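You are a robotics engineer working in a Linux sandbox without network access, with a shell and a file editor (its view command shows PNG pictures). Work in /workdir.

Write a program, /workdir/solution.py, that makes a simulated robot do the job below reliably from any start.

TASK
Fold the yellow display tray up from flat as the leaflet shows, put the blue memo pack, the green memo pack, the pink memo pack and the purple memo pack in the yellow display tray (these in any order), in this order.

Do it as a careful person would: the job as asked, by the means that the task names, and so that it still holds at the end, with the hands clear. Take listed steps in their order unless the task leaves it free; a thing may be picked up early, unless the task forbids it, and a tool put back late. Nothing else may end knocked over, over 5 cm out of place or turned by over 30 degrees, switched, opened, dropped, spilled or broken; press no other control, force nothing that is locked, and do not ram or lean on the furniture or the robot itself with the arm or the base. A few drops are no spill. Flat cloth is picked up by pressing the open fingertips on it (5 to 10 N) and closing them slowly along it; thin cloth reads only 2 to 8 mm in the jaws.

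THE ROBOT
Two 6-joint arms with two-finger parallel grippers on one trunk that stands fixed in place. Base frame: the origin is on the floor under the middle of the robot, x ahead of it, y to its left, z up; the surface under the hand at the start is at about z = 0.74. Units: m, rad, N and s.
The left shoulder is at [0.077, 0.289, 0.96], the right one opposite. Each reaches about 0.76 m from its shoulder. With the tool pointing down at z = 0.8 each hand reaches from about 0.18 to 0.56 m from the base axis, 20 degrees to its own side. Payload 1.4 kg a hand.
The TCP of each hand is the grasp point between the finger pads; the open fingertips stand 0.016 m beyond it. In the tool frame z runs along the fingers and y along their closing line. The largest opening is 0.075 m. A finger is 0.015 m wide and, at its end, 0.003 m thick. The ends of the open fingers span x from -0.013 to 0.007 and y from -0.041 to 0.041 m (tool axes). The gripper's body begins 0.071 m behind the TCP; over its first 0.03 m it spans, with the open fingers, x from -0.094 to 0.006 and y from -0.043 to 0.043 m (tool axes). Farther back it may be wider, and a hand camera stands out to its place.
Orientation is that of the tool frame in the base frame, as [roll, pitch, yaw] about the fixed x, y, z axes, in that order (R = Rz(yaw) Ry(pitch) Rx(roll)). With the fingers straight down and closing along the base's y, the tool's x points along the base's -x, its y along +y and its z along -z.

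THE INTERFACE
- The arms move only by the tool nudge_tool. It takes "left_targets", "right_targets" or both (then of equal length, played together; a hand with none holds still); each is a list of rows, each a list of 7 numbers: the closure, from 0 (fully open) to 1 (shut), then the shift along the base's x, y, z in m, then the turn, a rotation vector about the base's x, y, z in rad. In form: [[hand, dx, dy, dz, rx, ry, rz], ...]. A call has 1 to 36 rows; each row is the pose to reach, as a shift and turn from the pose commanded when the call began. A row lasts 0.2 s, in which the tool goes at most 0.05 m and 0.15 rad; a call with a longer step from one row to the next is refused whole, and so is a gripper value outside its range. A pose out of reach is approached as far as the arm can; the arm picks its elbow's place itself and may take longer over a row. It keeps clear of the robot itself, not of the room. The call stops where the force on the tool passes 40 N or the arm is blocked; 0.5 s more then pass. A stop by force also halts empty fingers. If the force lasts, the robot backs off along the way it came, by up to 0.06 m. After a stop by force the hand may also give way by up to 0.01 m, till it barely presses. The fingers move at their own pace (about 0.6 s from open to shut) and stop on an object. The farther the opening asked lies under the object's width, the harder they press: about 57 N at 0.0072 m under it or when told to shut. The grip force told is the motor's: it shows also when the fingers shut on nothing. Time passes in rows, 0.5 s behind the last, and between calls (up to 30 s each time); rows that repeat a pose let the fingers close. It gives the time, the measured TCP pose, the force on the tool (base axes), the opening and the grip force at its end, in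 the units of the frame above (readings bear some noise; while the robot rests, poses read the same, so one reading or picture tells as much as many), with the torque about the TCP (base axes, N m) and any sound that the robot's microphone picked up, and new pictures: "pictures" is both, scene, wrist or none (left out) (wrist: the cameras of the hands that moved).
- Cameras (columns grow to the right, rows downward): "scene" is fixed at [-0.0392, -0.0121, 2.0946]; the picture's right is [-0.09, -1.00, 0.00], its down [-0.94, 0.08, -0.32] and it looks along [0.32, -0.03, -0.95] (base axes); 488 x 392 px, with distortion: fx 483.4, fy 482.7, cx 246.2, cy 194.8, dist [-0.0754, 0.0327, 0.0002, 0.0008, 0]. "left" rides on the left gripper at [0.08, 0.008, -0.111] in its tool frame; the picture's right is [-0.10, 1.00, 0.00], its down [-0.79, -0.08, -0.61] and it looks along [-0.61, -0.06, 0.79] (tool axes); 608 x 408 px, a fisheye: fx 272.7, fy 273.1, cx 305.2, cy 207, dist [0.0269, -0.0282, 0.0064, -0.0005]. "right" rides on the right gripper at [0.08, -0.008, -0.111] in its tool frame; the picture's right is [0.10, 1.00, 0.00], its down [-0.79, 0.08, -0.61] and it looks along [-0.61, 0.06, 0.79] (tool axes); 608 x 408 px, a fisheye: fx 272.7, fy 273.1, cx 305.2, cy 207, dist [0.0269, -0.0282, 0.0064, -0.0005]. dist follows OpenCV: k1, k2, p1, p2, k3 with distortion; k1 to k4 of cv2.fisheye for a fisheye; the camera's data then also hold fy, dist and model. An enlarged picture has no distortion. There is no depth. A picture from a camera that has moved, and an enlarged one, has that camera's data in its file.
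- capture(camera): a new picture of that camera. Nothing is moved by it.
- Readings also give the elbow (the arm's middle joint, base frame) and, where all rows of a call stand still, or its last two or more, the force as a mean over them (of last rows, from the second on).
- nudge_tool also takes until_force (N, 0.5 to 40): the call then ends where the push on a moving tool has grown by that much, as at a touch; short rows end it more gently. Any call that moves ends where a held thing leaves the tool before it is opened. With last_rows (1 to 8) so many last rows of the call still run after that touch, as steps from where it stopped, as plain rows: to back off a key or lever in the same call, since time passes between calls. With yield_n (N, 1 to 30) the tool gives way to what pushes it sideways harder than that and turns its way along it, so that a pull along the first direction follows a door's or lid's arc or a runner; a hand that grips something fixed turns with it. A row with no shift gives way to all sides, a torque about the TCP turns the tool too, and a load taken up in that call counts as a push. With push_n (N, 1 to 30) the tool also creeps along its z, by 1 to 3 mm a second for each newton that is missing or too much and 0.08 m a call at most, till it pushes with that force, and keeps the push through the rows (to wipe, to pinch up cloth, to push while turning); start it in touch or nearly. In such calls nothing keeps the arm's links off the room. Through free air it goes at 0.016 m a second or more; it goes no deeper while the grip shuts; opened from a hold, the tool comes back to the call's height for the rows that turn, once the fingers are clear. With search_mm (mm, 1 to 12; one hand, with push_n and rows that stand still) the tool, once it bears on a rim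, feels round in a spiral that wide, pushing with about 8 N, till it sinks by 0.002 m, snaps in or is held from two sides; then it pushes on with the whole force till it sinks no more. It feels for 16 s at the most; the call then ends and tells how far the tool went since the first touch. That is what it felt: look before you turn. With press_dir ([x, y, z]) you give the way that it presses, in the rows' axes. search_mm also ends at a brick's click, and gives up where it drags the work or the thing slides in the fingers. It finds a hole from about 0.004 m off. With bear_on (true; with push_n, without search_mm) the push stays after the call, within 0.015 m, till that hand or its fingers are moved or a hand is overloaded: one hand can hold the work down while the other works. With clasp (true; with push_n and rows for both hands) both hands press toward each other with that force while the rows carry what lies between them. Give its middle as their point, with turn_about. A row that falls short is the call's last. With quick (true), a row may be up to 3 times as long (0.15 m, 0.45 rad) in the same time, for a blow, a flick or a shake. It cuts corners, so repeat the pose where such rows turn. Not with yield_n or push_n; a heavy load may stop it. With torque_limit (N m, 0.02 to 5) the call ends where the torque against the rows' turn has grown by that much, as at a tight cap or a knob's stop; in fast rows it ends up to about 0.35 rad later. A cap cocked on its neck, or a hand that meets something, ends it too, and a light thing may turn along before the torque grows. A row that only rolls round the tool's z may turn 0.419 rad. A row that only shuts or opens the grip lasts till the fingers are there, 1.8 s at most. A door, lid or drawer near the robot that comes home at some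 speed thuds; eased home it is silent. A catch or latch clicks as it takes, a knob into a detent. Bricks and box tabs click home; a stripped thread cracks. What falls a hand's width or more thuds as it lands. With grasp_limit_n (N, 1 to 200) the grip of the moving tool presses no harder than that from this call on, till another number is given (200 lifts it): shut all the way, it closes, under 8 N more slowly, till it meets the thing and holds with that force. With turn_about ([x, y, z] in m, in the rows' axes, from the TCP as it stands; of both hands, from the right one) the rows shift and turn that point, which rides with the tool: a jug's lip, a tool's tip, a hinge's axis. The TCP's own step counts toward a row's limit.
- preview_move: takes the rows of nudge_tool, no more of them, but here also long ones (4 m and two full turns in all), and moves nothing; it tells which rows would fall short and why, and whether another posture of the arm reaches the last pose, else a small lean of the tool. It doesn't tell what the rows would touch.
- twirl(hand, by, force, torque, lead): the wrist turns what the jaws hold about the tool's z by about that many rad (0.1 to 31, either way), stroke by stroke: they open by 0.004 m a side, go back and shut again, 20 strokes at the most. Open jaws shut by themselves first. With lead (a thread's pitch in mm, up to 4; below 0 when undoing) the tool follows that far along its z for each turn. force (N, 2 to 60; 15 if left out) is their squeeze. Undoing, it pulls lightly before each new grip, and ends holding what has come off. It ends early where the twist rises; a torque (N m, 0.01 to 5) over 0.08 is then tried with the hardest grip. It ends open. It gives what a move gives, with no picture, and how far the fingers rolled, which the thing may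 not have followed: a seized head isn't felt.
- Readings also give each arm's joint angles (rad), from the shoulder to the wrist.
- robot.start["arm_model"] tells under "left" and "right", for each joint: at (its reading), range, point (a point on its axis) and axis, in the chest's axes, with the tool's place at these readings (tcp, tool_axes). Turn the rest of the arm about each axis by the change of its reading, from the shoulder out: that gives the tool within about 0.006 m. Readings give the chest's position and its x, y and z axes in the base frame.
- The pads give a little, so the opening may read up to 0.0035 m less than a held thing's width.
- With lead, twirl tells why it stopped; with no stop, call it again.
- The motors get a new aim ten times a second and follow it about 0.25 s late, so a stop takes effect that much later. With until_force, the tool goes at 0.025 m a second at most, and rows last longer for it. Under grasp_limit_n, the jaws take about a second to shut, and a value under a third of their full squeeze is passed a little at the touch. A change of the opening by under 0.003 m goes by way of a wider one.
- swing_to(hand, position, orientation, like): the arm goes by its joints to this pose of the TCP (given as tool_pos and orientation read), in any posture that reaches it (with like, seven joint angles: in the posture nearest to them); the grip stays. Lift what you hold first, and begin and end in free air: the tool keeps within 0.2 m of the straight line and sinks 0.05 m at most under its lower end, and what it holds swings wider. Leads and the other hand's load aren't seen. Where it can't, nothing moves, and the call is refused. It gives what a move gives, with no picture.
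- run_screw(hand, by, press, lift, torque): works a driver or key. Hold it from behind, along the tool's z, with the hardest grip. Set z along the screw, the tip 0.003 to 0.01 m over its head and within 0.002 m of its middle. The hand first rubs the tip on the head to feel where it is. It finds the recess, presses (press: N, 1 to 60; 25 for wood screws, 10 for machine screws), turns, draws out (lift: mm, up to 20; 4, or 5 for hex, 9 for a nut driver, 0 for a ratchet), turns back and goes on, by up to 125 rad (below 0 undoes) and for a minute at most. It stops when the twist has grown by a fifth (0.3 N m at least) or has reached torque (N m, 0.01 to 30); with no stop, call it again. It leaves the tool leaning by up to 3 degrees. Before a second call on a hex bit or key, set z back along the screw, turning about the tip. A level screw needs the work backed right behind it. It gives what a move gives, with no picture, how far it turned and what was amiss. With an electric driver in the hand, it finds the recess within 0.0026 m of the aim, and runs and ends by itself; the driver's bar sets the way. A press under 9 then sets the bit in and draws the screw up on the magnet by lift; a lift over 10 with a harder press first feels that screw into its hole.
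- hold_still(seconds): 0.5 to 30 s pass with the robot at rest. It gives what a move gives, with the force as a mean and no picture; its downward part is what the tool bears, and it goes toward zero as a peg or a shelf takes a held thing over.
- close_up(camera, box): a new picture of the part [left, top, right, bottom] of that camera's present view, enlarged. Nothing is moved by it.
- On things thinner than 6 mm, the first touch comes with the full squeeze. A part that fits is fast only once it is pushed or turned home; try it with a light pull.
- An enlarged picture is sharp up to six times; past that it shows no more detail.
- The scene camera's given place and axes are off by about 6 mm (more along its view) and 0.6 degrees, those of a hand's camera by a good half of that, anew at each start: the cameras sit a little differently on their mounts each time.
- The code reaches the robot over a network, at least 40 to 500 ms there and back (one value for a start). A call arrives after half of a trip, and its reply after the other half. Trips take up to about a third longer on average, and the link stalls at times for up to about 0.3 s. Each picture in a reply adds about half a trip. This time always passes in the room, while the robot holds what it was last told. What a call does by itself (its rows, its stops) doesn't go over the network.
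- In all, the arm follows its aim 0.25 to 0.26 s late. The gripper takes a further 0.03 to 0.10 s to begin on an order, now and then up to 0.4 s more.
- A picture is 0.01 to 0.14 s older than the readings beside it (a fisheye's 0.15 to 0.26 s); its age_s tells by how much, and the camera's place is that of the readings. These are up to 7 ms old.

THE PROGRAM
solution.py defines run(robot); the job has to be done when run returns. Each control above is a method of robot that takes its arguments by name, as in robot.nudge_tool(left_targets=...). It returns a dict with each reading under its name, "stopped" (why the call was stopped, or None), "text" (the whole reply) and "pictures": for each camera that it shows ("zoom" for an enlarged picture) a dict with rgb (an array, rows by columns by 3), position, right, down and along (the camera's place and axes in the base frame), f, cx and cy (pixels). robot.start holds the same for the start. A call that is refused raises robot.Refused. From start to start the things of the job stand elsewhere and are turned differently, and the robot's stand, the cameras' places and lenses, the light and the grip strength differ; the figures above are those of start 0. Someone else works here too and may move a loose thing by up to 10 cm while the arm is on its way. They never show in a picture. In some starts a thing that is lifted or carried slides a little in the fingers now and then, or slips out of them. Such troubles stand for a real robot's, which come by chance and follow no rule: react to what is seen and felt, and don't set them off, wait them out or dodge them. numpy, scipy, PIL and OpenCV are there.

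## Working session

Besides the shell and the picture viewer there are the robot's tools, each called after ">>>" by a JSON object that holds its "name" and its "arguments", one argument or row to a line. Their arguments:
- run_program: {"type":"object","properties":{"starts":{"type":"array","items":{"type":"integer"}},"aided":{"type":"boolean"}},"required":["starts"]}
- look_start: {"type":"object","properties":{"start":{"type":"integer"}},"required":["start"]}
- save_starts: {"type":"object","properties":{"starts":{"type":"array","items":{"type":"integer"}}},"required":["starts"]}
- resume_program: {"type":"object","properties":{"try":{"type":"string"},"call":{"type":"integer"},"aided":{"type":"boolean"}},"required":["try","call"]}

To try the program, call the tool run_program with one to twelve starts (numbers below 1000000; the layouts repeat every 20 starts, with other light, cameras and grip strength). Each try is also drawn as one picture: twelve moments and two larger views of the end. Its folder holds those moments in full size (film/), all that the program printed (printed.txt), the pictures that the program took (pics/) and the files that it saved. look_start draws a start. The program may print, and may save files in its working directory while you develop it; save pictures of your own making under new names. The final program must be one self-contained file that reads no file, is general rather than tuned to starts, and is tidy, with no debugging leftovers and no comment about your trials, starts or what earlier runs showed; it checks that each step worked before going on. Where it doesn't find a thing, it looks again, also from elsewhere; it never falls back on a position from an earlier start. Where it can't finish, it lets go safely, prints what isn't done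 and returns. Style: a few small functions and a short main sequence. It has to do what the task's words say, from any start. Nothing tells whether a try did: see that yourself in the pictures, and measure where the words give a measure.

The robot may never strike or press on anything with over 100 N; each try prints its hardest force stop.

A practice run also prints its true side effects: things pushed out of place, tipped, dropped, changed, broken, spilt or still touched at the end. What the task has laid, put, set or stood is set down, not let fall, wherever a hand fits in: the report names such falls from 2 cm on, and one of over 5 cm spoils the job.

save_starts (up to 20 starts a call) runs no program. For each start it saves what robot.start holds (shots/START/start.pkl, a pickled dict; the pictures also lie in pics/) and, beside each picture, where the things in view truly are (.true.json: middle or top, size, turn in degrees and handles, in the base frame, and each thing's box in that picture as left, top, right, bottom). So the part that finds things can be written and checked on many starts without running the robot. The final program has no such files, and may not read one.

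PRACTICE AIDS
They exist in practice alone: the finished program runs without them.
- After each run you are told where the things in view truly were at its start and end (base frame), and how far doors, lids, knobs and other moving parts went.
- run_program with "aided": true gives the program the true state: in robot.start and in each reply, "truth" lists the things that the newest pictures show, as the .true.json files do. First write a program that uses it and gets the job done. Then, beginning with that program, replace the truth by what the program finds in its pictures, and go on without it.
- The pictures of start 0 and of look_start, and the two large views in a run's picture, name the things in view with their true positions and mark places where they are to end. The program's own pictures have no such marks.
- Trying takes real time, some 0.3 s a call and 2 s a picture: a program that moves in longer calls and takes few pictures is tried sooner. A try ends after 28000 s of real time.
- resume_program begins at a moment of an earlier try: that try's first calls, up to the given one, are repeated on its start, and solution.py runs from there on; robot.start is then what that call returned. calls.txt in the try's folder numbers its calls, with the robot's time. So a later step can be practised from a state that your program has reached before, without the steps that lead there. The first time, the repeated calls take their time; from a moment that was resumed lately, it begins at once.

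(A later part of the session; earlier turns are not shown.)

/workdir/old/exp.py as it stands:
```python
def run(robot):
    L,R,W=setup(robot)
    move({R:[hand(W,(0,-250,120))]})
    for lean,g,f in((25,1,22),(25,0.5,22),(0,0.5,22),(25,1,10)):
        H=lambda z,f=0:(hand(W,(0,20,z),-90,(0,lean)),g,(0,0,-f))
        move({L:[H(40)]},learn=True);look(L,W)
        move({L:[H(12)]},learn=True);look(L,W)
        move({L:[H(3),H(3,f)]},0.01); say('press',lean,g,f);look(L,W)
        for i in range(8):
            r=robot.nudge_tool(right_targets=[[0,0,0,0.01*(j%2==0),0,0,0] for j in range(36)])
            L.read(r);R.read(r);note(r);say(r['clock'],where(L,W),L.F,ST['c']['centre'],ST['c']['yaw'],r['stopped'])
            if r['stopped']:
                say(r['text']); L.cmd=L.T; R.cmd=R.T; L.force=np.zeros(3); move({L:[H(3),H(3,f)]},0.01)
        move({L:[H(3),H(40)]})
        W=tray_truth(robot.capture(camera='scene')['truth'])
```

```bash
cd /workdir && cat src/6_packs.py src/7_main.py; cat build.sh sum.sh show.sh
```

```text
# ---------------------------------------------------------------- the packs

PACK = mm(85, 56, 27)
BAND = 0.015
GRASP, CARRY = 8, 78        # heights of the fingertips
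LOOKOUTS = [((290, -320, 250), 0, -3), ((410, -360, 250), 0, -20), ((460, -280, 240), 0, -35),
            ((350, -170, 220), 60, -5), ((380, -450, 250), -30, -15)]
COVERS = {'blue': lambda red, blue: (blue > 0.25) & (red < 0.38),
          'green': lambda red, blue: (blue < -0.18) & (red < 0.1),
          'pink': lambda red, blue: (blue > 0.12) & (red > 0.68 + 0.8 * blue),
          'purple': lambda red, blue: (blue > 0.22) & (red > 0.47) & (red < 0.5 + 0.8 * blue)}


def tints(view):
    """How much redder and how much bluer than the table each pixel is, as logarithms."""
    rgb = np.moveaxis(cv2.GaussianBlur(view.rgb, (0, 0), 0.8), 2, 0)
    logs = np.log((rgb[::2] + 3) / (rgb[1] + 3))
    return logs - np.median(logs[:, is_table(*rgb)], axis=1)[:, None, None]


def pack_outlines(view, frame, camera):
    """How a pack, its white band and the two ends of its cover appear, and its surroundings."""
    def face(start, end, z=PACK[2], margin=0):
        side = PACK[1] / 2 + margin
        corners = np.array([(start, -side, z), (end, -side, z), (end, side, z), (start, side, z)])
        points = np.linspace(corners, np.roll(corners, -1, 0), 2, endpoint=False, axis=1).reshape(-1, 3)
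        return np.float32(view.pixels(apply(frame, points), camera))

    def box(margin):
        return cv2.convexHull(np.vstack([face(-half - margin, half + margin, z, margin) for z in (0, PACK[2])]))

    half = PACK[0] / 2
    return box(0), face(-BAND, BAND), face(-half, -BAND), face(BAND, half), box(0.012)


def pack_in(view, colour):
    """How surely a view shows the pack of this colour (above 0 if it does), and the pack's frame."""
    red, blue = tints(view)
    cover, camera = np.float32(COVERS[colour](red, blue) & (view.rgb.max(2) > 30)), view.camera()
    ground = np.float32((red < 0.27) & (np.abs(blue) < 0.18) | (red > 0.3) & (blue < -0.45))
    others = sum(test(red, blue) for name, test in COVERS.items() if name != colour)
    solid = np.float32(0.4 + 0.6 * cover - 1.4 * (ground + others))

    def frame(state):
        middle = np.r_[state[:2], TABLE]
        return pose(middle + unit(camera[:3, 3] - middle) * state[3], rot(UP * state[2]))

    def score(state):
        box, band, *ends, _ = pack_outlines(view, frame(state), camera)
        return (total(solid, [box]) + total(cover, ends) - total(cover, [band])) * (1 - (state[3] / 0.12) ** 2)

    def verdict(state):
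        masks = [filled(cover.shape, [outline]) for outline in pack_outlines(view, frame(state), camera)]
        band, *ends = (cv2.mean(cover, mask)[0] for mask in masks[1:4])
        within, around = cv2.mean(ground, masks[0])[0], cv2.mean(ground, masks[4] - masks[0])[0]
        return (max(ends) > 0.4 and band < 0.3 and within < 0.16 and around > 0.55) * (sum(ends) + around), frame(state)

    _, _, sizes, middles = cv2.connectedComponentsWithStats(np.uint8(cover))
    found = [(0, None)]
    for blob in 1 + np.argsort(-sizes[1:, 4])[:3]:
        spot = view.spot(middles[blob], PACK[2])[:2]
        if sizes[blob, 4] > 30 and np.linalg.norm(spot) < 1:
            guesses = [np.r_[spot + 0.028 * np.array(cos_sin(turn)), np.radians(turn), 0] for turn in range(0, 360, 15)]
            found.append(verdict(climb(score, max(guesses, key=score), [0.008, 0.008, 0.2, 0.02])))
    return max(found, key=lambda pair: pair[0])


def find_packs(arms):
    """Looks over the table from several places. Gives the packs' frames by colour, and the views."""
    views, best = [], dict.fromkeys(COVERS, (0, None))
    for place, yaw, lean in LOOKOUTS:
        move({arm: [above(arm.key), arm.at(BASE, place, yaw, (lean, 0))] for arm in arms}, 40)
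        views += [View(arm) for arm in arms]
        for colour in COVERS:
            best[colour] = max([best[colour]] + [pack_in(view, colour) for view in views[-2:]], key=lambda p: p[0])
        if len(views) > 2 and all(sure > 2 for sure, _ in best.values()):
            break
    return {colour: frame for colour, (sure, frame) in best.items() if sure}, views


def arm_for(arms, frame):
    return min(arms, key=lambda arm: reach(arm, frame[:3, 3])[0])


def reach(arm, point):
    """Distance and bearing (degrees, inward) of a point from the arm's shoulder."""
    ahead, left = (point - arm.points[0])[:2]
    return np.hypot(ahead, left), np.degrees(np.arctan2(-arm.side * left, ahead))


def in_the_way(point, tray, margin=0):
    """Whether a pack here is where the blank will slide or where the hands will work on it."""
    def within(place, size):
        return (np.abs(apply(np.linalg.inv(on_table(*place)), point)[:2]) < mm(*size) + margin).all()

    return within(tray.home, (195, 330)) or any(within(at, (190, 275)) for at in np.linspace(tray.place, tray.home, 4))


def in_tray(frame, tray):
    return (np.abs(apply(np.linalg.inv(tray.frame()), frame[:3, 3])[:2]) < mm(85, 95)).all()


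def obstacles(tray, packs, colour):
    """Points of the tray and of the packs of the other colours."""
    outline = np.array([(a, b, 0) for a in np.linspace(-0.5, 0.5, 5) for b in (-0.5, 0, 0.5)]) * PACK
    rim = placed(panel_frames(tray.place, tray.angles.values())[RIM_PANEL], RIM)[::4]
    return np.vstack([rim] + [apply(frame, outline) for name, frame in packs.items() if name != colour])


def graspable(arm, tray, packs, colour):
    """Whether a hand that points straight down reaches a pack, however it is turned, and has room beside it."""
    frame = packs[colour]
    crowded = (np.abs(apply(np.linalg.inv(frame), obstacles(tray, packs, colour))[:, :2]) < mm(32, 52)).all(1).any()
    return frame[0, 3] > 0.295 and reach(arm, frame[:3, 3])[0] < 0.455 and not crowded


def free_spot(arm, tray, packs, colour, views):
    """The nearest bare and handy spot of the table to which a pack can slide without pushing anything."""
    start, things = np.r_[packs[colour][:2, 3], TABLE], obstacles(tray, packs, colour)
    ring = np.array([mm(*cos_sin(angle), 0) * radius for angle in range(0, 360, 20) for radius in (35, 70)])

    def cost(spot):
        gaps = np.linalg.norm((np.linspace(start, spot, 12)[:, None] - things)[..., :2], axis=2).min(1)
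        bare = np.any([is_table(*view.colours(view.pixels(spot + ring))) for view in views], axis=0)
        bare |= np.linalg.norm(spot + ring - start, axis=1) < 0.055
        crowding = np.maximum(0.06 - gaps, 0).sum() + max(0.085 - gaps[-1], 0)
        return np.linalg.norm(spot - start) + 6 * crowding + 3 * np.mean(~bare)

    grid = [np.array([x, arm.side * y, TABLE]) for x in np.arange(0.33, 0.5, 0.02) for y in np.arange(0.3, 0.56, 0.02)]
    return min((spot for spot in grid if reach(arm, spot)[0] < 0.425 and not in_the_way(spot, tray, 0.025)), key=cost)


def close_in(arm, packs, colour, key):
    """Brings the hand over a pack by key(frame, height), looking till the pack lies right under it."""
    for height in (110, 60, 60, 60):
        before = packs[colour]
        move({arm: [key(before, height)]})
        sure, frame = pack_in(View(arm), colour)
        expect(sure, f'the {colour} pack is not where it was')
        packs[colour] = frame
        if height < 100 and np.linalg.norm((frame - before)[:2, 3]) < 0.015:
            return frame
    raise Trouble(f'the {colour} pack does not keep still')


def slide_pack(arm, packs, colour, spot):
    """Presses on a pack and slides it to a spot."""
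    def key(frame, height, force=(0, 0, 0)):
        distance, bearing = reach(arm, frame[:3, 3])
        lean = np.interp(distance, [0.15, 0.3, 0.45, 0.68], [15, 0, 0, -45]) * np.array(cos_sin(bearing))
        key = arm.at(pose(frame[:3, 3]), (0, 0, height), min(80, bearing + 100), lean, 20)
        return key._replace(force=np.array(force))

    start = close_in(arm, packs, colour, key)
    path = [pose(point) for point in np.linspace(start[:3, 3], spot, 5)]
    force = 3 * unit(spot - start[:3, 3]) - 6 * UP
    move({arm: [key(start, 27), key(start, 27, -6 * UP)] + [key(frame, 27, force) for frame in path]}, 10)


def pick_pack(arm, packs, colour):
    """Takes a pack across its width and lifts it."""
    def key(frame, height, opening=WIDEST):
        turn, easy = np.degrees(np.arctan2(-arm.side * frame[1, 0], frame[0, 0])), reach(arm, frame[:3, 3])[1] + 15
        yaws.append(yaws[-1] + (turn - yaws[-1] + 90) % 180 - 90 if yaws else easy + (turn - easy + 90) % 180 - 90)
        return arm.at(pose(frame[:3, 3]), (0, 0, height), yaws[-1], (0, 0), opening)

    yaws = []
    move({arm: [above(arm.key), beside(arm, WIDEST)]}, 40)
    frame = close_in(arm, packs, colour, key)
    move({arm: [key(frame, 40), key(frame, GRASP)]}, 8)
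    expect(strides(arm.frame(), arm.key.frame, 0.011, 1) < 1, 'the fingers did not get round the pack')
    expect(50 < grip(arm, 0, 40) < 62, f'the {colour} pack is not between the fingers')
    arm.source = arm.key
    move({arm: [key(frame, CARRY, 0)]}, 12)


def beside(arm, opening):
    """The key by way of which a hand goes between the tray and its side of the table."""
    return arm.at(BASE, (370, -260, CARRY + 10), 20, (0, 0), opening)


def free_corner(arm, tray, packs):
    """The corner of the tray with most room, rather at the arm's own end and at the back."""
    def room(corner):
        point = apply(tray.frame(), mm(corner[0], -arm.side * corner[1], 0))
        return min(0.068, *(np.linalg.norm((frame[:3, 3] - point)[:2]) for frame in packs.values()))

    return max([(41, -47), (-41, -47), (41, 53), (-41, 53)], key=room)


def lay_pack(arm, tray, corner):
    """Carries the held pack to a corner of the tray and sets it down there."""
    def key(height, opening=0, press=0):
        return arm.at(tray.frame(), (*corner, height), 90, (0, 0), opening, (0, 0, -press))

    move({arm: [beside(arm, 0), key(CARRY)]}, 20)
    expect(arm.width > 45, 'the pack slipped out')
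    look(arm, tray)
    move({arm: [key(CARRY), key(GRASP + 12), key(GRASP + THICK, press=5)]}, 8)
    arm.source = None
    move({arm: [key(GRASP + THICK), key(GRASP + THICK, 66)] + [key(GRASP + THICK, 66)] * 3 + [key(70, 66)]}, 10)


# ---------------------------------------------------------------- the job

def ensure(job, arms, tray, step, *details, tries=5):
    """Repeats a step, with a fresh look at the tray after each go, till it finds nothing left to do."""
    complaint = 'it does not stay so'
    for go in range(tries):
        try:
            if go:
                let_go(arms)
                survey(arms, tray)
            if step(arms, tray, *details):
                return
        except (Trouble, arms[0].robot.Refused) as trouble:
            complaint = trouble
    raise Trouble(f'{job}: {complaint}')


def worker(arms, end):
    return next(arm for arm in arms if arm.side == end)


def slack_wall(tray):
    return min((BACK, FRONT), key=lambda wall: min(tray.angles['wall', wall], 72))


def room_made(arms, tray):
    packs, views = find_packs(arms)
    for colour, frame in sorted(packs.items(), key=lambda item: -abs(item[1][1, 3])):
        if in_the_way(frame[:3, 3], tray):
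            arm = arm_for(arms, frame)
            return slide_pack(arm, packs, colour, free_spot(arm, tray, packs, colour, views))
    return True


def blank_at_home(arms, tray):
    return (np.abs(tray.place - tray.home) < [0.012, 0.015, 0.06]).all() or slide_blank(arms, tray)


def walls_up(arms, tray):
    angles = {wall: tray.angles['wall', wall] for wall in (FRONT, BACK)}
    low = [wall for wall, angle in angles.items() if angle < 47 or max(angles.values()) < 75]
    arm = worker(arms, RIGHT)
    if low:
        hold_floor(arm.other, tray)
    for wall in low:
        if angles[wall] < 15:
            lift_wall(arm, tray, wall)
        bend_wall(arm, tray, wall)
    return not low


def ears_in(arms, tray, end):
    out = [wall for wall in (FRONT, BACK) if tray.angles['ear', wall, end] < 60]
    arm = worker(arms, end)
    if out:
        hold_wall(arm.other, tray, slack_wall(tray))
    for wall in out:
        fold_ear(arm, tray, wall)
    return not out


def end_closed(arms, tray, end):
    outer, top, inner = (tray.angles[part, end] for part in FLAP)
    if end in tray.locked and outer > 75:
        return True
    arm, wall = worker(arms, end), slack_wall(tray)
    hold_wall(arm.other, tray, wall)
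    if outer + top < 35:
        return raise_flap(arm, tray, wall)
    move({arm: [at_end(arm, tray, 8, 125, 60)]})
    look(arm, tray)
    if outer < 75:
        roll_flap(arm, tray)
    lock_flap(arm, tray)


def packs_in(arms, tray):
    packs, views = find_packs(arms)
    outside = {colour: arm_for(arms, frame) for colour, frame in packs.items() if not in_tray(frame, tray)}
    for colour, arm in outside.items():
        if graspable(arm, tray, packs, colour):
            pick_pack(arm, packs, colour)
            return lay_pack(arm, tray, free_corner(arm, tray, packs))
    for colour, arm in outside.items():
        return slide_pack(arm, packs, colour, free_spot(arm, tray, packs, colour, views))
    expect(len(packs) == len(COVERS), 'a pack is not to be found')
    return True


def run(robot):
    arms = Arm(robot, LEFT), Arm(robot, RIGHT)
    arms[0].other, arms[1].other = arms[::-1]
    tray = Tray()
    try:
        survey(arms, tray, WIDEST)
        tray.home[0] = np.clip(apply(tray.frame(), RIM)[:, 0].min() + 0.11, 0.36, 0.385)
        ensure('make room', arms, tray, room_made, tries=10)
        ensure('slide the blank within reach', arms, tray, blank_at_home)
        ensure('fold the long walls up', arms, tray, walls_up, tries=8)
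        for end in (RIGHT, LEFT):
            ensure('fold the ears in', arms, tray, ears_in, end)
        for end in (LEFT, RIGHT):
            ensure('close the end walls', arms, tray, end_closed, end, tries=8)
        ensure('put the packs in the tray', arms, tray, packs_in, tries=12)
    except Trouble as trouble:
        print('Not done:', trouble)
# sh build.sh | final | RUN CALL (embeds the program state of that moment for resume_program)
if [ "$1" = final ]; then cat src/*.py > solution.py; else (cat src/*.py dev.py exp.py; [ -n "$1" ] && cat try.py; echo 'run=devrun(run)'
if [ -n "$1" ]; then python3 -c "
import pickle,glob
S=pickle.load(open(sorted(glob.glob('runs/$1*'))[0]+'/states.pkl','rb')); print('RESUME=',($2,S[max(n for n in S if n<=$2)]))"; else echo 'RESUME=(0,None)'; fi) > solution.py; fi
# sum.sh N : stage summary of the last N runs
for D in $(ls -d runs/* | tail -${1:-1}); do echo == $D; grep '^##\|!!\|Error\|GAP\|LIMIT' $D/log.txt | grep -v 'GAP BODY bend\| done ' | sed 's/ nudge_tool//; s/; the commanded pose.*//; s/ (the readings.*//; s/^ *//; s/## //; s/ () went//; s/,) went/)/; s/heard: //' | cut -c1-150 | tr '\n' ';'; echo; done
D=$(ls -d runs/${2}* | tail -1); [ -n "$2" -a -d "runs/$2" ] && D=runs/$2; awk -v n=${1:-0} '($1+0>=n){p=1} p' $D/log.txt | grep -v '^    \|^  File\|^Traceback'
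```

```bash
cd /workdir && cat dev.py exp.py try.py
```

```text
# ---- development only
import pickle, traceback
np.set_printoptions(precision=1,suppress=True,linewidth=220)
LOG=open('log.txt','w'); ST={'ang':{},'packs':{},'views':[]}; ARMS=[]
def say(*a): print(re.sub(r'(?<=\S) +',' ',re.sub(r'\.(?=[ \]])','',' '.join(map(str,a)))).replace('[ ','[').replace(' z0 t0',''),file=LOG,flush=True)
SG0={'front':-1,'back':1,'right':-1,'left':1}
def hname(n):
    w=n.split(); SG={k:v*ST['flip'] for k,v in SG0.items()}
    if w[-1]=='ear': return ('ear',SG[w[1]],SG[w[0]])
    if len(w)==2: return ('wall',SG[w[0]])
    return ('top' if w[2]=='top' else w[1],SG[w[0]])
def short(k): return {'wall':lambda:'fb'[k[1]>0]+'w','ear':lambda:'rl'[k[2]>0]+'fb'[k[1]>0]+'e'}.get(k[0],lambda:'rl'[k[1]>0]+k[0][0].upper())()
def angs(d): return ' '.join(f'{short(k)}={d[k]:.0f}' for k in HINGES if k in d and abs(d[k])>1.5)
def note(r):
    ST['r']=r
    if 'truth' not in r: return
    num=0;T={t['name'][20:]:t for t in r['truth'] if 'tray' in t['name']}
    for t in r['truth']:
        if 'pack' in t['name']: ST['packs'][t['name'].split()[0]]=t
    if '' in T and 'flip' not in ST: ST['flip']=-1 if T['']['yaw']>0 else 1
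    for n,t in T.items():
        if 'now' in t: ST['ang'][hname(n)]=t['now']
    if '' in T:
        c=T[''];ST['c']=c; ST['place']=np.r_[c['centre'][:2],np.radians((c['yaw']+180)%180-90)]
def tstat(): return f"T{(ST['place']*[1e3,1e3,57.3]).round()} z{ST['c']['centre'][2]*1e3-741:.0f} t{ST['c']['tilt']} {angs(ST['ang'])}" if 'c' in ST else ''
def balls(a,q,width):
    T=np.eye(4);P=[];A=[]
    for p,ax,an in zip(a.points,a.axes,q-a.rest): P.append(apply(T,p));A.append(T[:3,:3]@ax);T=T@about(p,ax*an)
    T=T@a.tool; w=width/2
    B=[(0,s*(w+3),8,7) for s in(1,-1)]+[(-14,s*(w+4),-16,17) for s in(1,-1)]+[(x,s*(w+8),-52,18) for s in(1,-1) for x in(-8,-44,-80)]
    B+=[(x,y,-80,17) for x in(-6,-44,-82) for y in(-32,0,32)]+[(-82,0,-102,18)]+[(-44,0,z,31) for z in(-105,-135,-165,-185)]
    B+=[(x,0,-125,10) for x in(5,30,55)]+[(92,0,-126,27)]
    B=np.array(B,float)/1e3; C=list(apply(T,B[:,:3])); r=list(B[:,3])
    w0=apply(T,mm(-44,0,-168)); out=A[4]*np.sign(A[4]@(P[4]-w0))
    C+=[w0+out*0.066,(P[3]+w0)/2+out*0.04,P[3]+A[3]*0.015,P[3]-A[3]*0.015]; r+=[0.036,0.033,0.036,0.036]
    d=P[3]-P[2]; up=unit(np.cross(d,A[3])); e=P[2]+up*0.058+d*0.057
    for f in np.linspace(0,0.85,6): C.append(e+(P[3]-e)*f); r.append(0.038)
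    for f in np.linspace(0,1,6): C.append(P[1]+(P[2]-P[1])*f); r.append(0.042)
    return np.array(C),np.array(r)
def gap(a,b):
    D=np.linalg.norm(a[0][:,None]-b[0][None],axis=2)-a[1][:,None]-b[1][None]
    return round(D.min()*1e3),tuple(map(int,np.unravel_index(D.argmin(),D.shape)))
class Spy:
    def __init__(s,robot):
        s.robot=robot; s.start=dict(robot.start); s.Refused=robot.Refused; s.n=RESUME[0]; note(s.start); s.start['pictures']=dict(s.start.get('pictures',{}))
        if 'left_tool_pos' not in s.start: s.start={**robot.hold_still(seconds=.5),**s.start}; s.n+=1
        for c in('scene','left','right'):
            if c not in s.start['pictures']: r=robot.capture(camera=c); s.n+=1; note(r); s.start['pictures'].update(r['pictures'])
    def __getattr__(s,name):
        def call(**kw):
            r=getattr(s.robot,name)(**kw); s.n+=1; ST['n']=s.n; note(r)
            extra=[l for l in r['text'].split('\n') if l and not l.startswith(('clock','left_','right_','chest','left joints','right joints','stops so far'))]
            if extra and name not in('capture','close_up'): say('  !!',s.n,name,extra)
            return r
        return call
def keep():
    t=ST.get('tray'); ST.setdefault('states',{})[ST.get('n')]=pickle.dumps(([{k:(tuple(v) if isinstance(v,Key) else v) for k,v in vars(a).items() if k in('offset','mount','hold','source','droop','key','way','commanded')} for a in ARMS],t and dict(vars(t))))
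_init=Arm.__init__
def init(s,*a): _init(s,*a); ARMS.append(s)
Arm.__init__=init
_move=move
def move(plans,*a,**kw):
    paths=fill_in({m:[m.key]+k for m,k in plans.items()},25,.09); q={m:m.joints for m in ARMS}; w={m:m.width for m in ARMS}; worst=body=(999,); lim=(9,)
    for i in range(len(next(iter(paths.values())))):
        for m,p in paths.items():
            q[m],ok=m.inverse(p[i].frame,q[m]); w[m]=p[i].opening; d=np.minimum(q[m]-m.limits[:,0],m.limits[:,1]-q[m]); lim=min(lim,(float(d.min().round(2)) if ok else -1,m.name,int(d.argmin())+1,i))
            C,r=(b[:-12] for b in balls(m,q[m],w[m])); g=np.linalg.norm(np.maximum(np.abs(C-[-.83,0,.84])-[1,.43,.025],0),axis=1)-r; body=min(body,(round(g.min()*1e3),m.name,int(g.argmin()),i))
        worst=min(worst,gap(*[balls(m,q[m],w[m]) for m in ARMS])+(i,))
    who=[f.name+':'+str(f.lineno) for f in traceback.extract_stack()[:-1] if f.name not in('grip','work')][-1]
    brace=traceback.extract_stack()[-2].name=='work'
    if worst[0]<15: say('  GAP',who,worst)
    if body[0]<-4: say('  GAP BODY',who,body)
    if lim[0]<0.08: say('  LIMIT',who,lim)
    ST['plan']=q
    try: _move(plans,*a,**kw)
    finally:
        keep()
        W=on_table(*ST['tray'].place) if 'tray' in ST else np.eye(4); r=ST['r']
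        say(ST.get('n'),who,*[f"{m.name[0].upper()}{(apply(np.linalg.inv(W)@m.frame(),mm(2,0,16))*1e3).round()} e{(change(plans[m][-1].frame,m.frame())[:3]*1e3@W[:3,:3]).round()} F{(np.array(r[m.name+'_contact_force'])@W[:3,:3]).round()} w{m.width:.1f}" for m in list(plans)[:1 if brace else 2]],tstat())
_vinit=View.__init__
def vinit(s,arm):
    _vinit(s,arm); s.n=ST['n']; t=ST.get('tray')
    ST['views'].append(dict(n=s.n,name=arm.name,reply={k:v for k,v in ST['r'].items() if k!='pictures'},lens={k:v for k,v in s.lens.items() if k!='rgb'},offset=arm.offset.copy(),mount=arm.mount.copy(),tplace=ST.get('place'),tang=dict(ST['ang']),place=t and t.place.copy(),ang=t and dict(t.angles),who=[f.name for f in traceback.extract_stack()[-5:-1]],png=cv2.imencode('.png',np.asarray(s.lens['rgb']))[1]))
View.__init__=vinit
_tinit=Tray.__init__
def tinit(s,*a): _tinit(s,*a); ST['tray']=s
Tray.__init__=tinit
_fit=Tray.fit
def fit(s,views,*a,**kw):
    if 'fake' in ST: return np.zeros(200)
    rel=lambda:apply(np.linalg.inv(s.frame())@views[0].arm.frame(),mm(0,0,16))*1e3
    b=rel(); e=_fit(s,views,*a,**kw); keep()
    say('   fit',[v.n for v in views],views[0].arm.name[0],len(e),(np.abs(e)<1).sum(),'d',rel()-b,(s.place*[1e3,1e3,57.3]).round(),angs(s.angles),'off',np.degrees(views[0].arm.offset),*(['dr',(views[0].arm.droop*1e3).round()] if len(views)>1 else []))
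    return e
Tray.fit=fit
def zoom(robot,P,half=55):
    if 'fake' in ST: return
    p=robot.start['pictures']['scene']; c=(P-p['position'])@np.array([p['right'],p['down'],p['along']]).T; x,y=c[:2]/c[2]*p['f']+[p['cx'],p['cy']]
    robot.close_up(camera='scene',box=[int(x-half),int(y-half*.8),int(x+half),int(y+half*.8)])
def devrun(f):
    def run(robot):
        try: f(Spy(robot))
        except Exception: say(traceback.format_exc()); print('EXC')
        finally:
            if 'fake' not in ST: pickle.dump(({k:v for k,v in robot.start.items() if k!='pictures'},ST['views']),open('views.pkl','wb')); pickle.dump(ST.get('states'),open('states.pkl','wb'))
    return run
def snap(arm): View(arm)
def setup(robot,mounts=((1.5,-1.9,1.6),(-2,6.4,-2.9))):
    L,R=Arm(robot,LEFT),Arm(robot,RIGHT); L.other,R.other=R,L; tray=Tray(); tray.place=ST['place']; tray.angles.update(ST['ang']); L.mount,R.mount=mm(*mounts)
    if RESUME[1]:
        A,t=pickle.loads(RESUME[1]); vars(tray).update(t)
        for a,d in zip((L,R),A): vars(a).update({k:Key(*v) if isinstance(v,tuple) else v for k,v in d.items()})
    return L,R,tray
_ensure=ensure
def ensure(job,arms,tray,step,*d,**kw):
    def s(*a):
        try: r=step(*a)
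        except Exception as e: say('## TROUBLE',step.__name__,repr(e)); raise
        say('##',step.__name__,d,'done' if r else 'went',ST['n']); return r
    _ensure(job,arms,tray,s,*d,**kw)
_pack_in=pack_in
def pk(c,F):
    t=ST['packs'].get(c); return f"{c[:2]}{(F[:3,3]*1e3-[0,0,740]).round()}{np.degrees(np.arctan2(F[1,0],F[0,0]))%180:.0f}"+(f" T{(np.array(t['centre'])*1e3-[0,0,754]).round()}{(t['yaw']+90)%180:.0f}" if t else '')
def pack_in(v,c):
    q,F=_pack_in(v,c)
    if traceback.extract_stack()[-2].name=='close_in': say('   pack',v.n,round(q,2),q and pk(c,F))
    return q,F
_fp=find_packs
def find_packs(arms):
    p,v=_fp(arms); say('   packs',len(v),*[pk(c,F) for c,F in p.items()]); return p,v
def run(robot):
    L,R,tray=setup(robot); arm=L if 5<L.width<12 else R
    middle = END_HINGE - 1000 * abs(apply(np.linalg.inv(tray.frame()) @ arm.frame(), mm(0, 0, TIP))[1])
    for sq in (12,7,4,2,1):
        work(arm,[at_end(arm,tray,middle,8,0,(0,-4))]*3,5,sq)
        say('sq',sq,ST['r'][arm.name+'_gripper_force'])
    for lean in (3,6,0):
        work(arm,[at_end(arm,tray,middle,8,0,(0,-4),-lean)]*2,5,1)
    work(arm,[at_end(arm,tray,middle,8,36)]*3+[at_end(arm,tray,middle,66,36)],8,200)
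```

```bash
cd /workdir && sh show.sh 0 054_start2 | cut -c1-230 | head -120
```

```text
1 survey:540 L[-21 170 169] e[-1 0 -1] F[4 -2 1] w75.0 R[80 -170 168] e[0 -0 -2] F[6 3 1] w75.0 T[411 -2 -9] 
   fit [2, 3] l 487 477 d [0.9 4.5 2.5] [410 -3 -10] off [-0.3 -0.5 0 0.8 -0.5 -0.2] dr [0 0 -1 0 0 -1]
   fit [2, 3] l 477 476 d [0.3 0.1 0.5] [407 -4 -11] off [-0.1 -0.7 0.1 1 -0.6 -0.8] dr [0 0 -1 0 0 -1]
4 find_packs:834 L[-176 298 249] e[-1 1 -1] F[0 -0 -2] w0.0 R[-58 -332 249] e[-2 -0 -1] F[3 1 0] w0.0 T[411 -2 -9] 
7 find_packs:834 L[-66 359 250] e[-2 0 -0] F[-4 -2 -2] w0.0 R[70 -347 248] e[1 2 -2] F[-3 0 -2] w0.0 T[411 -2 -9] 
   packs 4 bl[433 386 -8]170 T[431 383 0]172 gr[427 302 -8]171 T[429 301 0]172 pi[418 -316 -7]106 T[424 -312 0]108 pu[717 -204 -15]153 T[709 -197 0]156
10 close_in:899 R[67 -305 103] e[-1 -1 -0] F[-1 0 2] w20.2 T[411 -2 -9] 
   pack 11 2.74 pi[413 -311 -8]108 T[424 -312 0]108
12 close_in:899 R[61 -300 50] e[-2 -0 -2] F[2 -1 2] w20.2 T[411 -2 -9] 
   pack 13 2.52 pi[412 -310 -5]107 T[424 -312 0]108
14 slide_pack:919 R[67 -351 31] e[-2 -2 4] F[3 4 6] w20.2 T[411 -2 -9] 
## room_made () went 14
15 let_go:560 L[-64 360 251] e[1 1 0] F[-3 -1 -2] w20.0 R[67 -352 33] e[0 -0 2] F[3 2 -1] w40.2 T[411 -2 -9] 
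16 let_go:561 L[-64 360 250] e[0 -0 -1] F[-3 -2 -3] w20.0 R[66 -351 83] e[-1 0 -1] F[-0 0 -3] w40.2 T[411 -2 -9] 
17 survey:540 L[-107 156 168] e[0 -1 -2] F[-0 0 1] w0.0 R[53 -158 169] e[-1 0 -1] F[-4 -4 -2] w0.0 T[411 -2 -9] 
   fit [18, 19] l 489 485 d [-0.5 2.4 0.4] [406 -5 -11] off [-0.3 -0.8 0.2 0.9 -0.8 -0.9] dr [0 -3 -0 -3 -1 1]
   fit [18, 19] l 488 484 d [-0.2 0.2 -0.5] [406 -5 -11] off [-0.3 -0.8 0.3 0.7 -0.9 -1 ] dr [0 -3 -0 -3 -1 1]
20 find_packs:834 L[-176 298 250] e[1 1 -0] F[1 -0 -3] w0.0 R[-52 -332 250] e[2 -1 0] F[3 1 2] w0.0 T[411 -2 -9] 
23 find_packs:834 L[-67 358 248] e[-0 -1 -2] F[-3 -2 -2] w0.0 R[70 -347 248] e[-1 1 -2] F[-4 1 -3] w0.0 T[411 -2 -9] 
   packs 4 bl[433 387 -7]171 T[431 383 0]172 gr[429 304 -8]171 T[429 301 0]172 pi[413 -366 -1]106 T[424 -358 0]108 pu[714 -210 -12]153 T[709 -197 0]156
26 close_in:899 L[-38 307 100] e[-1 -1 -2] F[0 0 2] w19.8 T[411 -2 -9] 
   pack 27 2.75 gr[428 295 -5]171 T[429 301 0]172
28 close_in:899 L[-39 298 53] e[-3 -1 -2] F[-0 -0 1] w19.8 T[411 -2 -9] 
   pack 29 2.63 gr[429 293 -6]172 T[429 301 0]172
30 slide_pack:919 L[-145 345 29] e[-0 1 2] F[5 -0 4] w19.8 T[411 -2 -9] 
## room_made () went 30
31 let_go:560 L[-147 344 31] e[-2 -1 1] F[2 1 -1] w39.8 R[73 -348 249] e[1 -0 -0] F[-6 1 -3] w20.0 T[411 -2 -9] 
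32 let_go:561 L[-142 345 86] e[2 0 2] F[-1 -2 -3] w39.8 R[73 -348 251] e[1 -0 1] F[2 1 -2] w20.0 T[411 -2 -9] 
33 survey:540 L[-108 157 170] e[1 -1 -0] F[-5 1 -1] w0.0 R[55 -158 171] e[0 -1 1] F[-4 -3 -1] w0.0 T[411 -2 -9] 
   fit [34, 35] l 498 493 d [0.1 -0.1 -0.6] [406 -6 -11] off [-0.2 -0.8 0.3 0.5 -0.9 -1.2] dr [-1 -5 -5 2 -1 1]
   fit [34, 35] l 498 493 d [-0.1 0.1 -0.3] [407 -6 -11] off [-0.3 -0.8 0.4 0.4 -0.9 -1.2] dr [-1 -5 -5 2 -1 1]
36 find_packs:834 L[-178 296 250] e[-1 -1 -0] F[0 -1 -2] w0.0 R[-54 -331 250] e[-0 -1 0] F[3 1 2] w0.0 T[411 -2 -9] 
39 find_packs:834 L[-66 360 251] e[1 0 1] F[-3 -1 -1] w0.0 R[72 -346 249] e[1 1 -1] F[-3 1 -2] w0.0 T[411 -2 -9] 
   packs 4 bl[437 405 -5]160 T[434 400 0]162 gr[339 371 -5]171 T[339 368 0]172 pi[412 -369 -9]105 T[424 -358 0]108 pu[710 -210 -5]153 T[709 -197 0]156
## room_made () done 41
42 slide_blank:573 L[-19 99 41] e[1 -0 1] F[-4 2 0] w0.0 R[-21 -100 38] e[-1 -0 -2] F[-3 -2 0] w0.0 T[411 -2 -9] 
   fit [43] l 197 195 d [-2.4 1.6 -2.6] [407 -6 -11] off [-0.3 -0.5 0.6 0.3 -0.8 -1.3]
   fit [44] r 195 194 d [-0.2 -4.9 -0.9] [409 -3 -11] off [-1.9 -0.2 -0.4 3.5 -1.6 1.4]
45 slide_blank:576 L[-24 101 3] e[-4 1 0] F[-1 -1 14] w0.0 R[-22 -104 6] e[-2 -4 3] F[-1 -2 16] w0.0 T[411 -2 -9] 
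46 slide_blank:578 L[-82 90 4] e[5 3 1] F[7 0 8] w0.0 R[-47 -106 7] e[2 2 4] F[5 2 10] w0.0 T[385 0 -5] 
47 slide_blank:578 L[-85 89 3] e[3 1 0] F[3 4 10] w0.0 R[-48 -107 6] e[1 2 3] F[2 -1 12] w0.0 T[384 0 -5] 
48 slide_blank:578 L[-89 87 4] e[-1 0 1] F[8 2 8] w0.0 R[-50 -109 5] e[-2 -0 2] F[4 1 15] w0.0 T[384 0 -5] 
## blank_at_home () went 48
49 let_go:560 L[-18 99 6] e[3 -1 2] F[2 -1 -1] w20.0 R[-13 -99 9] e[8 1 4] F[2 1 5] w19.8 T[383 0 -5] 
50 let_go:561 L[-20 99 85] e[1 -1 1] F[-0 1 -4] w20.0 R[-22 -100 84] e[-0 -1 -1] F[-0 -1 -2] w20.0 T[383 0 -5] 
51 survey:540 L[-30 170 172] e[0 0 2] F[-0 -1 -2] w0.0 R[71 -171 171] e[1 -1 1] F[-4 -2 -2] w0.0 T[383 0 -5] 
   fit [52, 53] l 466 463 d [0 -2 0.8] [379 -4 -7] off [-0 -0.6 0.4 0.1 -1 -1.4] dr [-2 -3 -3 -1 -1 1]
   fit [52, 53] l 467 463 d [0.1 -0.1 0.1] [379 -4 -7] off [0 -0.6 0.4 0.1 -1 -1.4] dr [-2 -3 -3 -1 -1 1]
54 slide_blank:573 L[-22 99 37] e[-2 -1 -3] F[0 0 2] w0.0 R[-19 -101 41] e[1 -1 1] F[1 -1 2] w0.0 T[383 0 -5] 
   fit [55] l 194 194 d [-0.4 3.6 -0.9] [378 -5 -7] off [-0.1 -0.5 0.5 0.2 -0.7 -1.4]
   fit [56] r 173 173 d [0 -6.5 -0.7] [380 0 -7] off [-1.8 -0.2 -0.4 3.4 -1.8 1.6]
57 slide_blank:576 L[-23 103 4] e[-3 3 1] F[0 -1 16] w0.0 R[-21 -102 6] e[-1 -2 3] F[-0 -0 17] w0.0 T[383 0 -5] 
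58 slide_blank:578 L[-47 96 4] e[5 2 1] F[8 1 7] w0.0 R[-25 -101 7] e[3 3 4] F[3 3 9] w0.0 T[380 0 -4] 
59 slide_blank:578 L[-48 96 4] e[4 2 1] F[3 4 11] w0.0 R[-25 -104 6] e[3 1 3] F[-0 0 13] w0.0 T[380 0 -4] 
60 slide_blank:578 L[-54 94 4] e[-2 0 1] F[8 2 9] w0.0 R[-29 -104 5] e[-1 1 2] F[4 2 16] w0.0 T[380 0 -4] 
## blank_at_home () went 60
61 let_go:560 L[-19 97 6] e[3 -3 2] F[2 -1 -1] w20.0 R[-13 -96 9] e[8 3 4] F[1 -1 4] w19.8 T[378 2 -4] 
62 let_go:561 L[-20 101 84] e[2 1 -0] F[0 -1 -2] w20.0 R[-22 -98 83] e[-1 1 -1] F[1 -1 -3] w20.0 T[378 2 -4] 
63 survey:540 L[-28 170 173] e[1 -0 3] F[-1 0 -2] w0.0 R[70 -170 169] e[-0 -0 -1] F[-5 -3 -2] w0.0 T[378 2 -4] 
   fit [64, 65] l 482 476 d [-0.2 -0.6 1.2] [374 -1 -6] off [0.1 -0.6 0.4 0.3 -1 -1.4] dr [-2 -3 -2 -1 -0 0]
   fit [64, 65] l 484 478 d [0.2 -0.1 0.2] [373 -1 -6] off [0.1 -0.6 0.3 0.4 -1 -1.3] dr [-2 -3 -2 -1 -0 0]
66 slide_blank:573 L[-22 102 38] e[-2 2 -2] F[-0 0 2] w0.0 R[-20 -100 42] e[0 -0 2] F[2 -1 1] w0.0 T[378 2 -4] 
   fit [67] l 193 193 d [-0.5 3.9 -1.3] [373 -3 -6] off [-0 -0.5 0.4 0.4 -0.8 -1.3]
   fit [68] r 168 168 d [-0.2 -6.7 -0.5] [375 2 -6] off [-1.8 -0.2 -0.4 3.4 -1.7 1.6]
69 slide_blank:576 L[-23 102 4] e[-3 2 1] F[-1 1 14] w0.0 R[-22 -103 6] e[-2 -3 3] F[1 -1 17] w0.0 T[378 2 -4] 
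70 slide_blank:578 L[-40 95 5] e[5 2 2] F[7 1 7] w0.0 R[-22 -104 7] e[2 2 4] F[1 4 10] w0.0 T[378 2 -4] 
71 slide_blank:578 L[-43 95 4] e[3 2 1] F[6 3 11] w0.0 R[-23 -105 6] e[1 1 3] F[-3 -2 14] w0.0 T[378 2 -4] 
72 slide_blank:578 L[-44 94 4] e[2 0 1] F[3 4 10] w0.0 R[-24 -105 6] e[0 1 3] F[1 2 19] w0.0 T[378 2 -4] 
## blank_at_home () went 72
73 let_go:560 L[-15 97 6] e[3 -3 2] F[-2 1 1] w20.0 R[-15 -97 9] e[5 2 3] F[1 0 6] w19.8 T[376 3 -4] 
74 let_go:561 L[-16 100 84] e[2 -0 -0] F[1 -0 -3] w20.0 R[-18 -100 84] e[2 -0 -0] F[0 -1 -2] w20.0 T[376 3 -4] 
75 survey:540 L[-27 170 172] e[3 -0 2] F[1 -1 -2] w0.0 R[70 -170 169] e[-0 0 -1] F[-5 -2 -1] w0.0 T[376 3 -4] 
   fit [76, 77] l 476 473 d [0.2 -1 0.7] [372 -1 -6] off [0.1 -0.6 0.4 0.2 -1 -1.4] dr [-0 -5 0 -2 -0 2]
   fit [76, 77] l 477 474 d [0 -0 0] [372 -1 -6] off [0.1 -0.6 0.4 0.2 -1 -1.5] dr [-0 -5 0 -2 -0 2]
78 slide_blank:573 L[-22 102 39] e[-2 2 -1] F[0 1 2] w0.0 R[-19 -101 40] e[1 -1 -0] F[2 -0 2] w0.0 T[376 3 -4] 
   fit [79] l 193 192 d [-0.5 4.1 -0.7] [371 -3 -6] off [-0.1 -0.5 0.4 0.3 -0.8 -1.4]
   fit [80] r 159 159 d [-0.3 -6.5 -0.3] [374 3 -6] off [-1.8 -0.3 -0.3 3.4 -1.7 1.5]
81 slide_blank:576 L[-24 102 4] e[-3 2 1] F[-1 0 15] w0.0 R[-22 -103 7] e[-2 -3 4] F[1 -1 18] w0.0 T[376 3 -4] 
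82 slide_blank:578 L[-36 96 5] e[8 3 2] F[8 2 7] w0.0 R[-22 -105 8] e[0 1 4] F[3 4 8] w0.0 T[376 3 -4] 
83 slide_blank:578 L[-39 96 4] e[5 2 1] F[5 4 12] w0.0 R[-21 -106 7] e[1 0 4] F[-5 -2 16] w0.0 T[376 3 -4] 
84 slide_blank:578 L[-41 96 3] e[3 3 -0] F[7 5 13] w0.0 R[-23 -104 6] e[0 1 3] F[-0 2 17] w0.0 T[376 3 -4] 
## blank_at_home () went 84
85 let_go:560 L[-8 102 6] e[8 -1 3] F[1 1 3] w19.8 R[-16 -98 9] e[3 1 2] F[1 1 4] w20.0 T[375 2 -4] 
86 let_go:561 L[-16 100 86] e[1 -2 1] F[1 -0 -3] w20.0 R[-20 -100 83] e[-1 -1 -1] F[-0 -0 -3] w20.0 T[375 2 -4] 
87 survey:540 L[-29 170 172] e[1 0 2] F[-0 -2 -2] w0.0 R[69 -169 170] e[-1 1 -0] F[-5 -2 -2] w0.0 T[375 2 -4] 
   fit [88, 89] l 469 465 d [0 -0.6 0.6] [371 -2 -6] off [0.1 -0.5 0.3 0.2 -1 -1.4] dr [1 -2 -2 -1 1 3]
   fit [88, 89] l 469 465 d [0.1 -0.1 0.1] [370 -2 -6] off [0.2 -0.6 0.3 0.3 -1 -1.4] dr [1 -2 -2 -1 1 3]
90 slide_blank:573 L[-23 101 37] e[-3 1 -3] F[0 -0 2] w0.0 R[-21 -100 40] e[-1 0 0] F[0 -0 0] w0.0 T[375 2 -4] 
   fit [91] l 188 187 d [-0.6 4 -1.1] [370 -4 -6] off [0 -0.4 0.4 0.3 -0.8 -1.4]
   fit [92] r 176 174 d [-0.1 -7 -0.5] [372 2 -6] off [-1.8 -0.3 -0.3 3.4 -1.7 1.7]
93 slide_blank:576 L[-23 101 4] e[-3 1 1] F[-1 -0 14] w0.0 R[-23 -103 6] e[-2 -3 3] F[-1 -1 17] w0.0 T[375 2 -4] 
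94 slide_blank:578 L[-34 97 4] e[8 2 1] F[7 1 7] w0.0 R[-22 -104 8] e[-0 1 5] F[1 2 13] w0.0 T[375 2 -4] 
95 slide_blank:578 L[-45 94 4] e[-2 -0 1] F[7 1 9] w0.0 R[-22 -105 6] e[-0 0 3] F[-1 2 21] w0.0 T[375 2 -4] 
96 slide_blank:578 L[-44 94 4] e[-2 -0 1] F[0 3 12] w0.0 R[-22 -105 6] e[-0 0 3] F[-2 1 19] w0.0 T[375 2 -4] 
## blank_at_home () went 96
```

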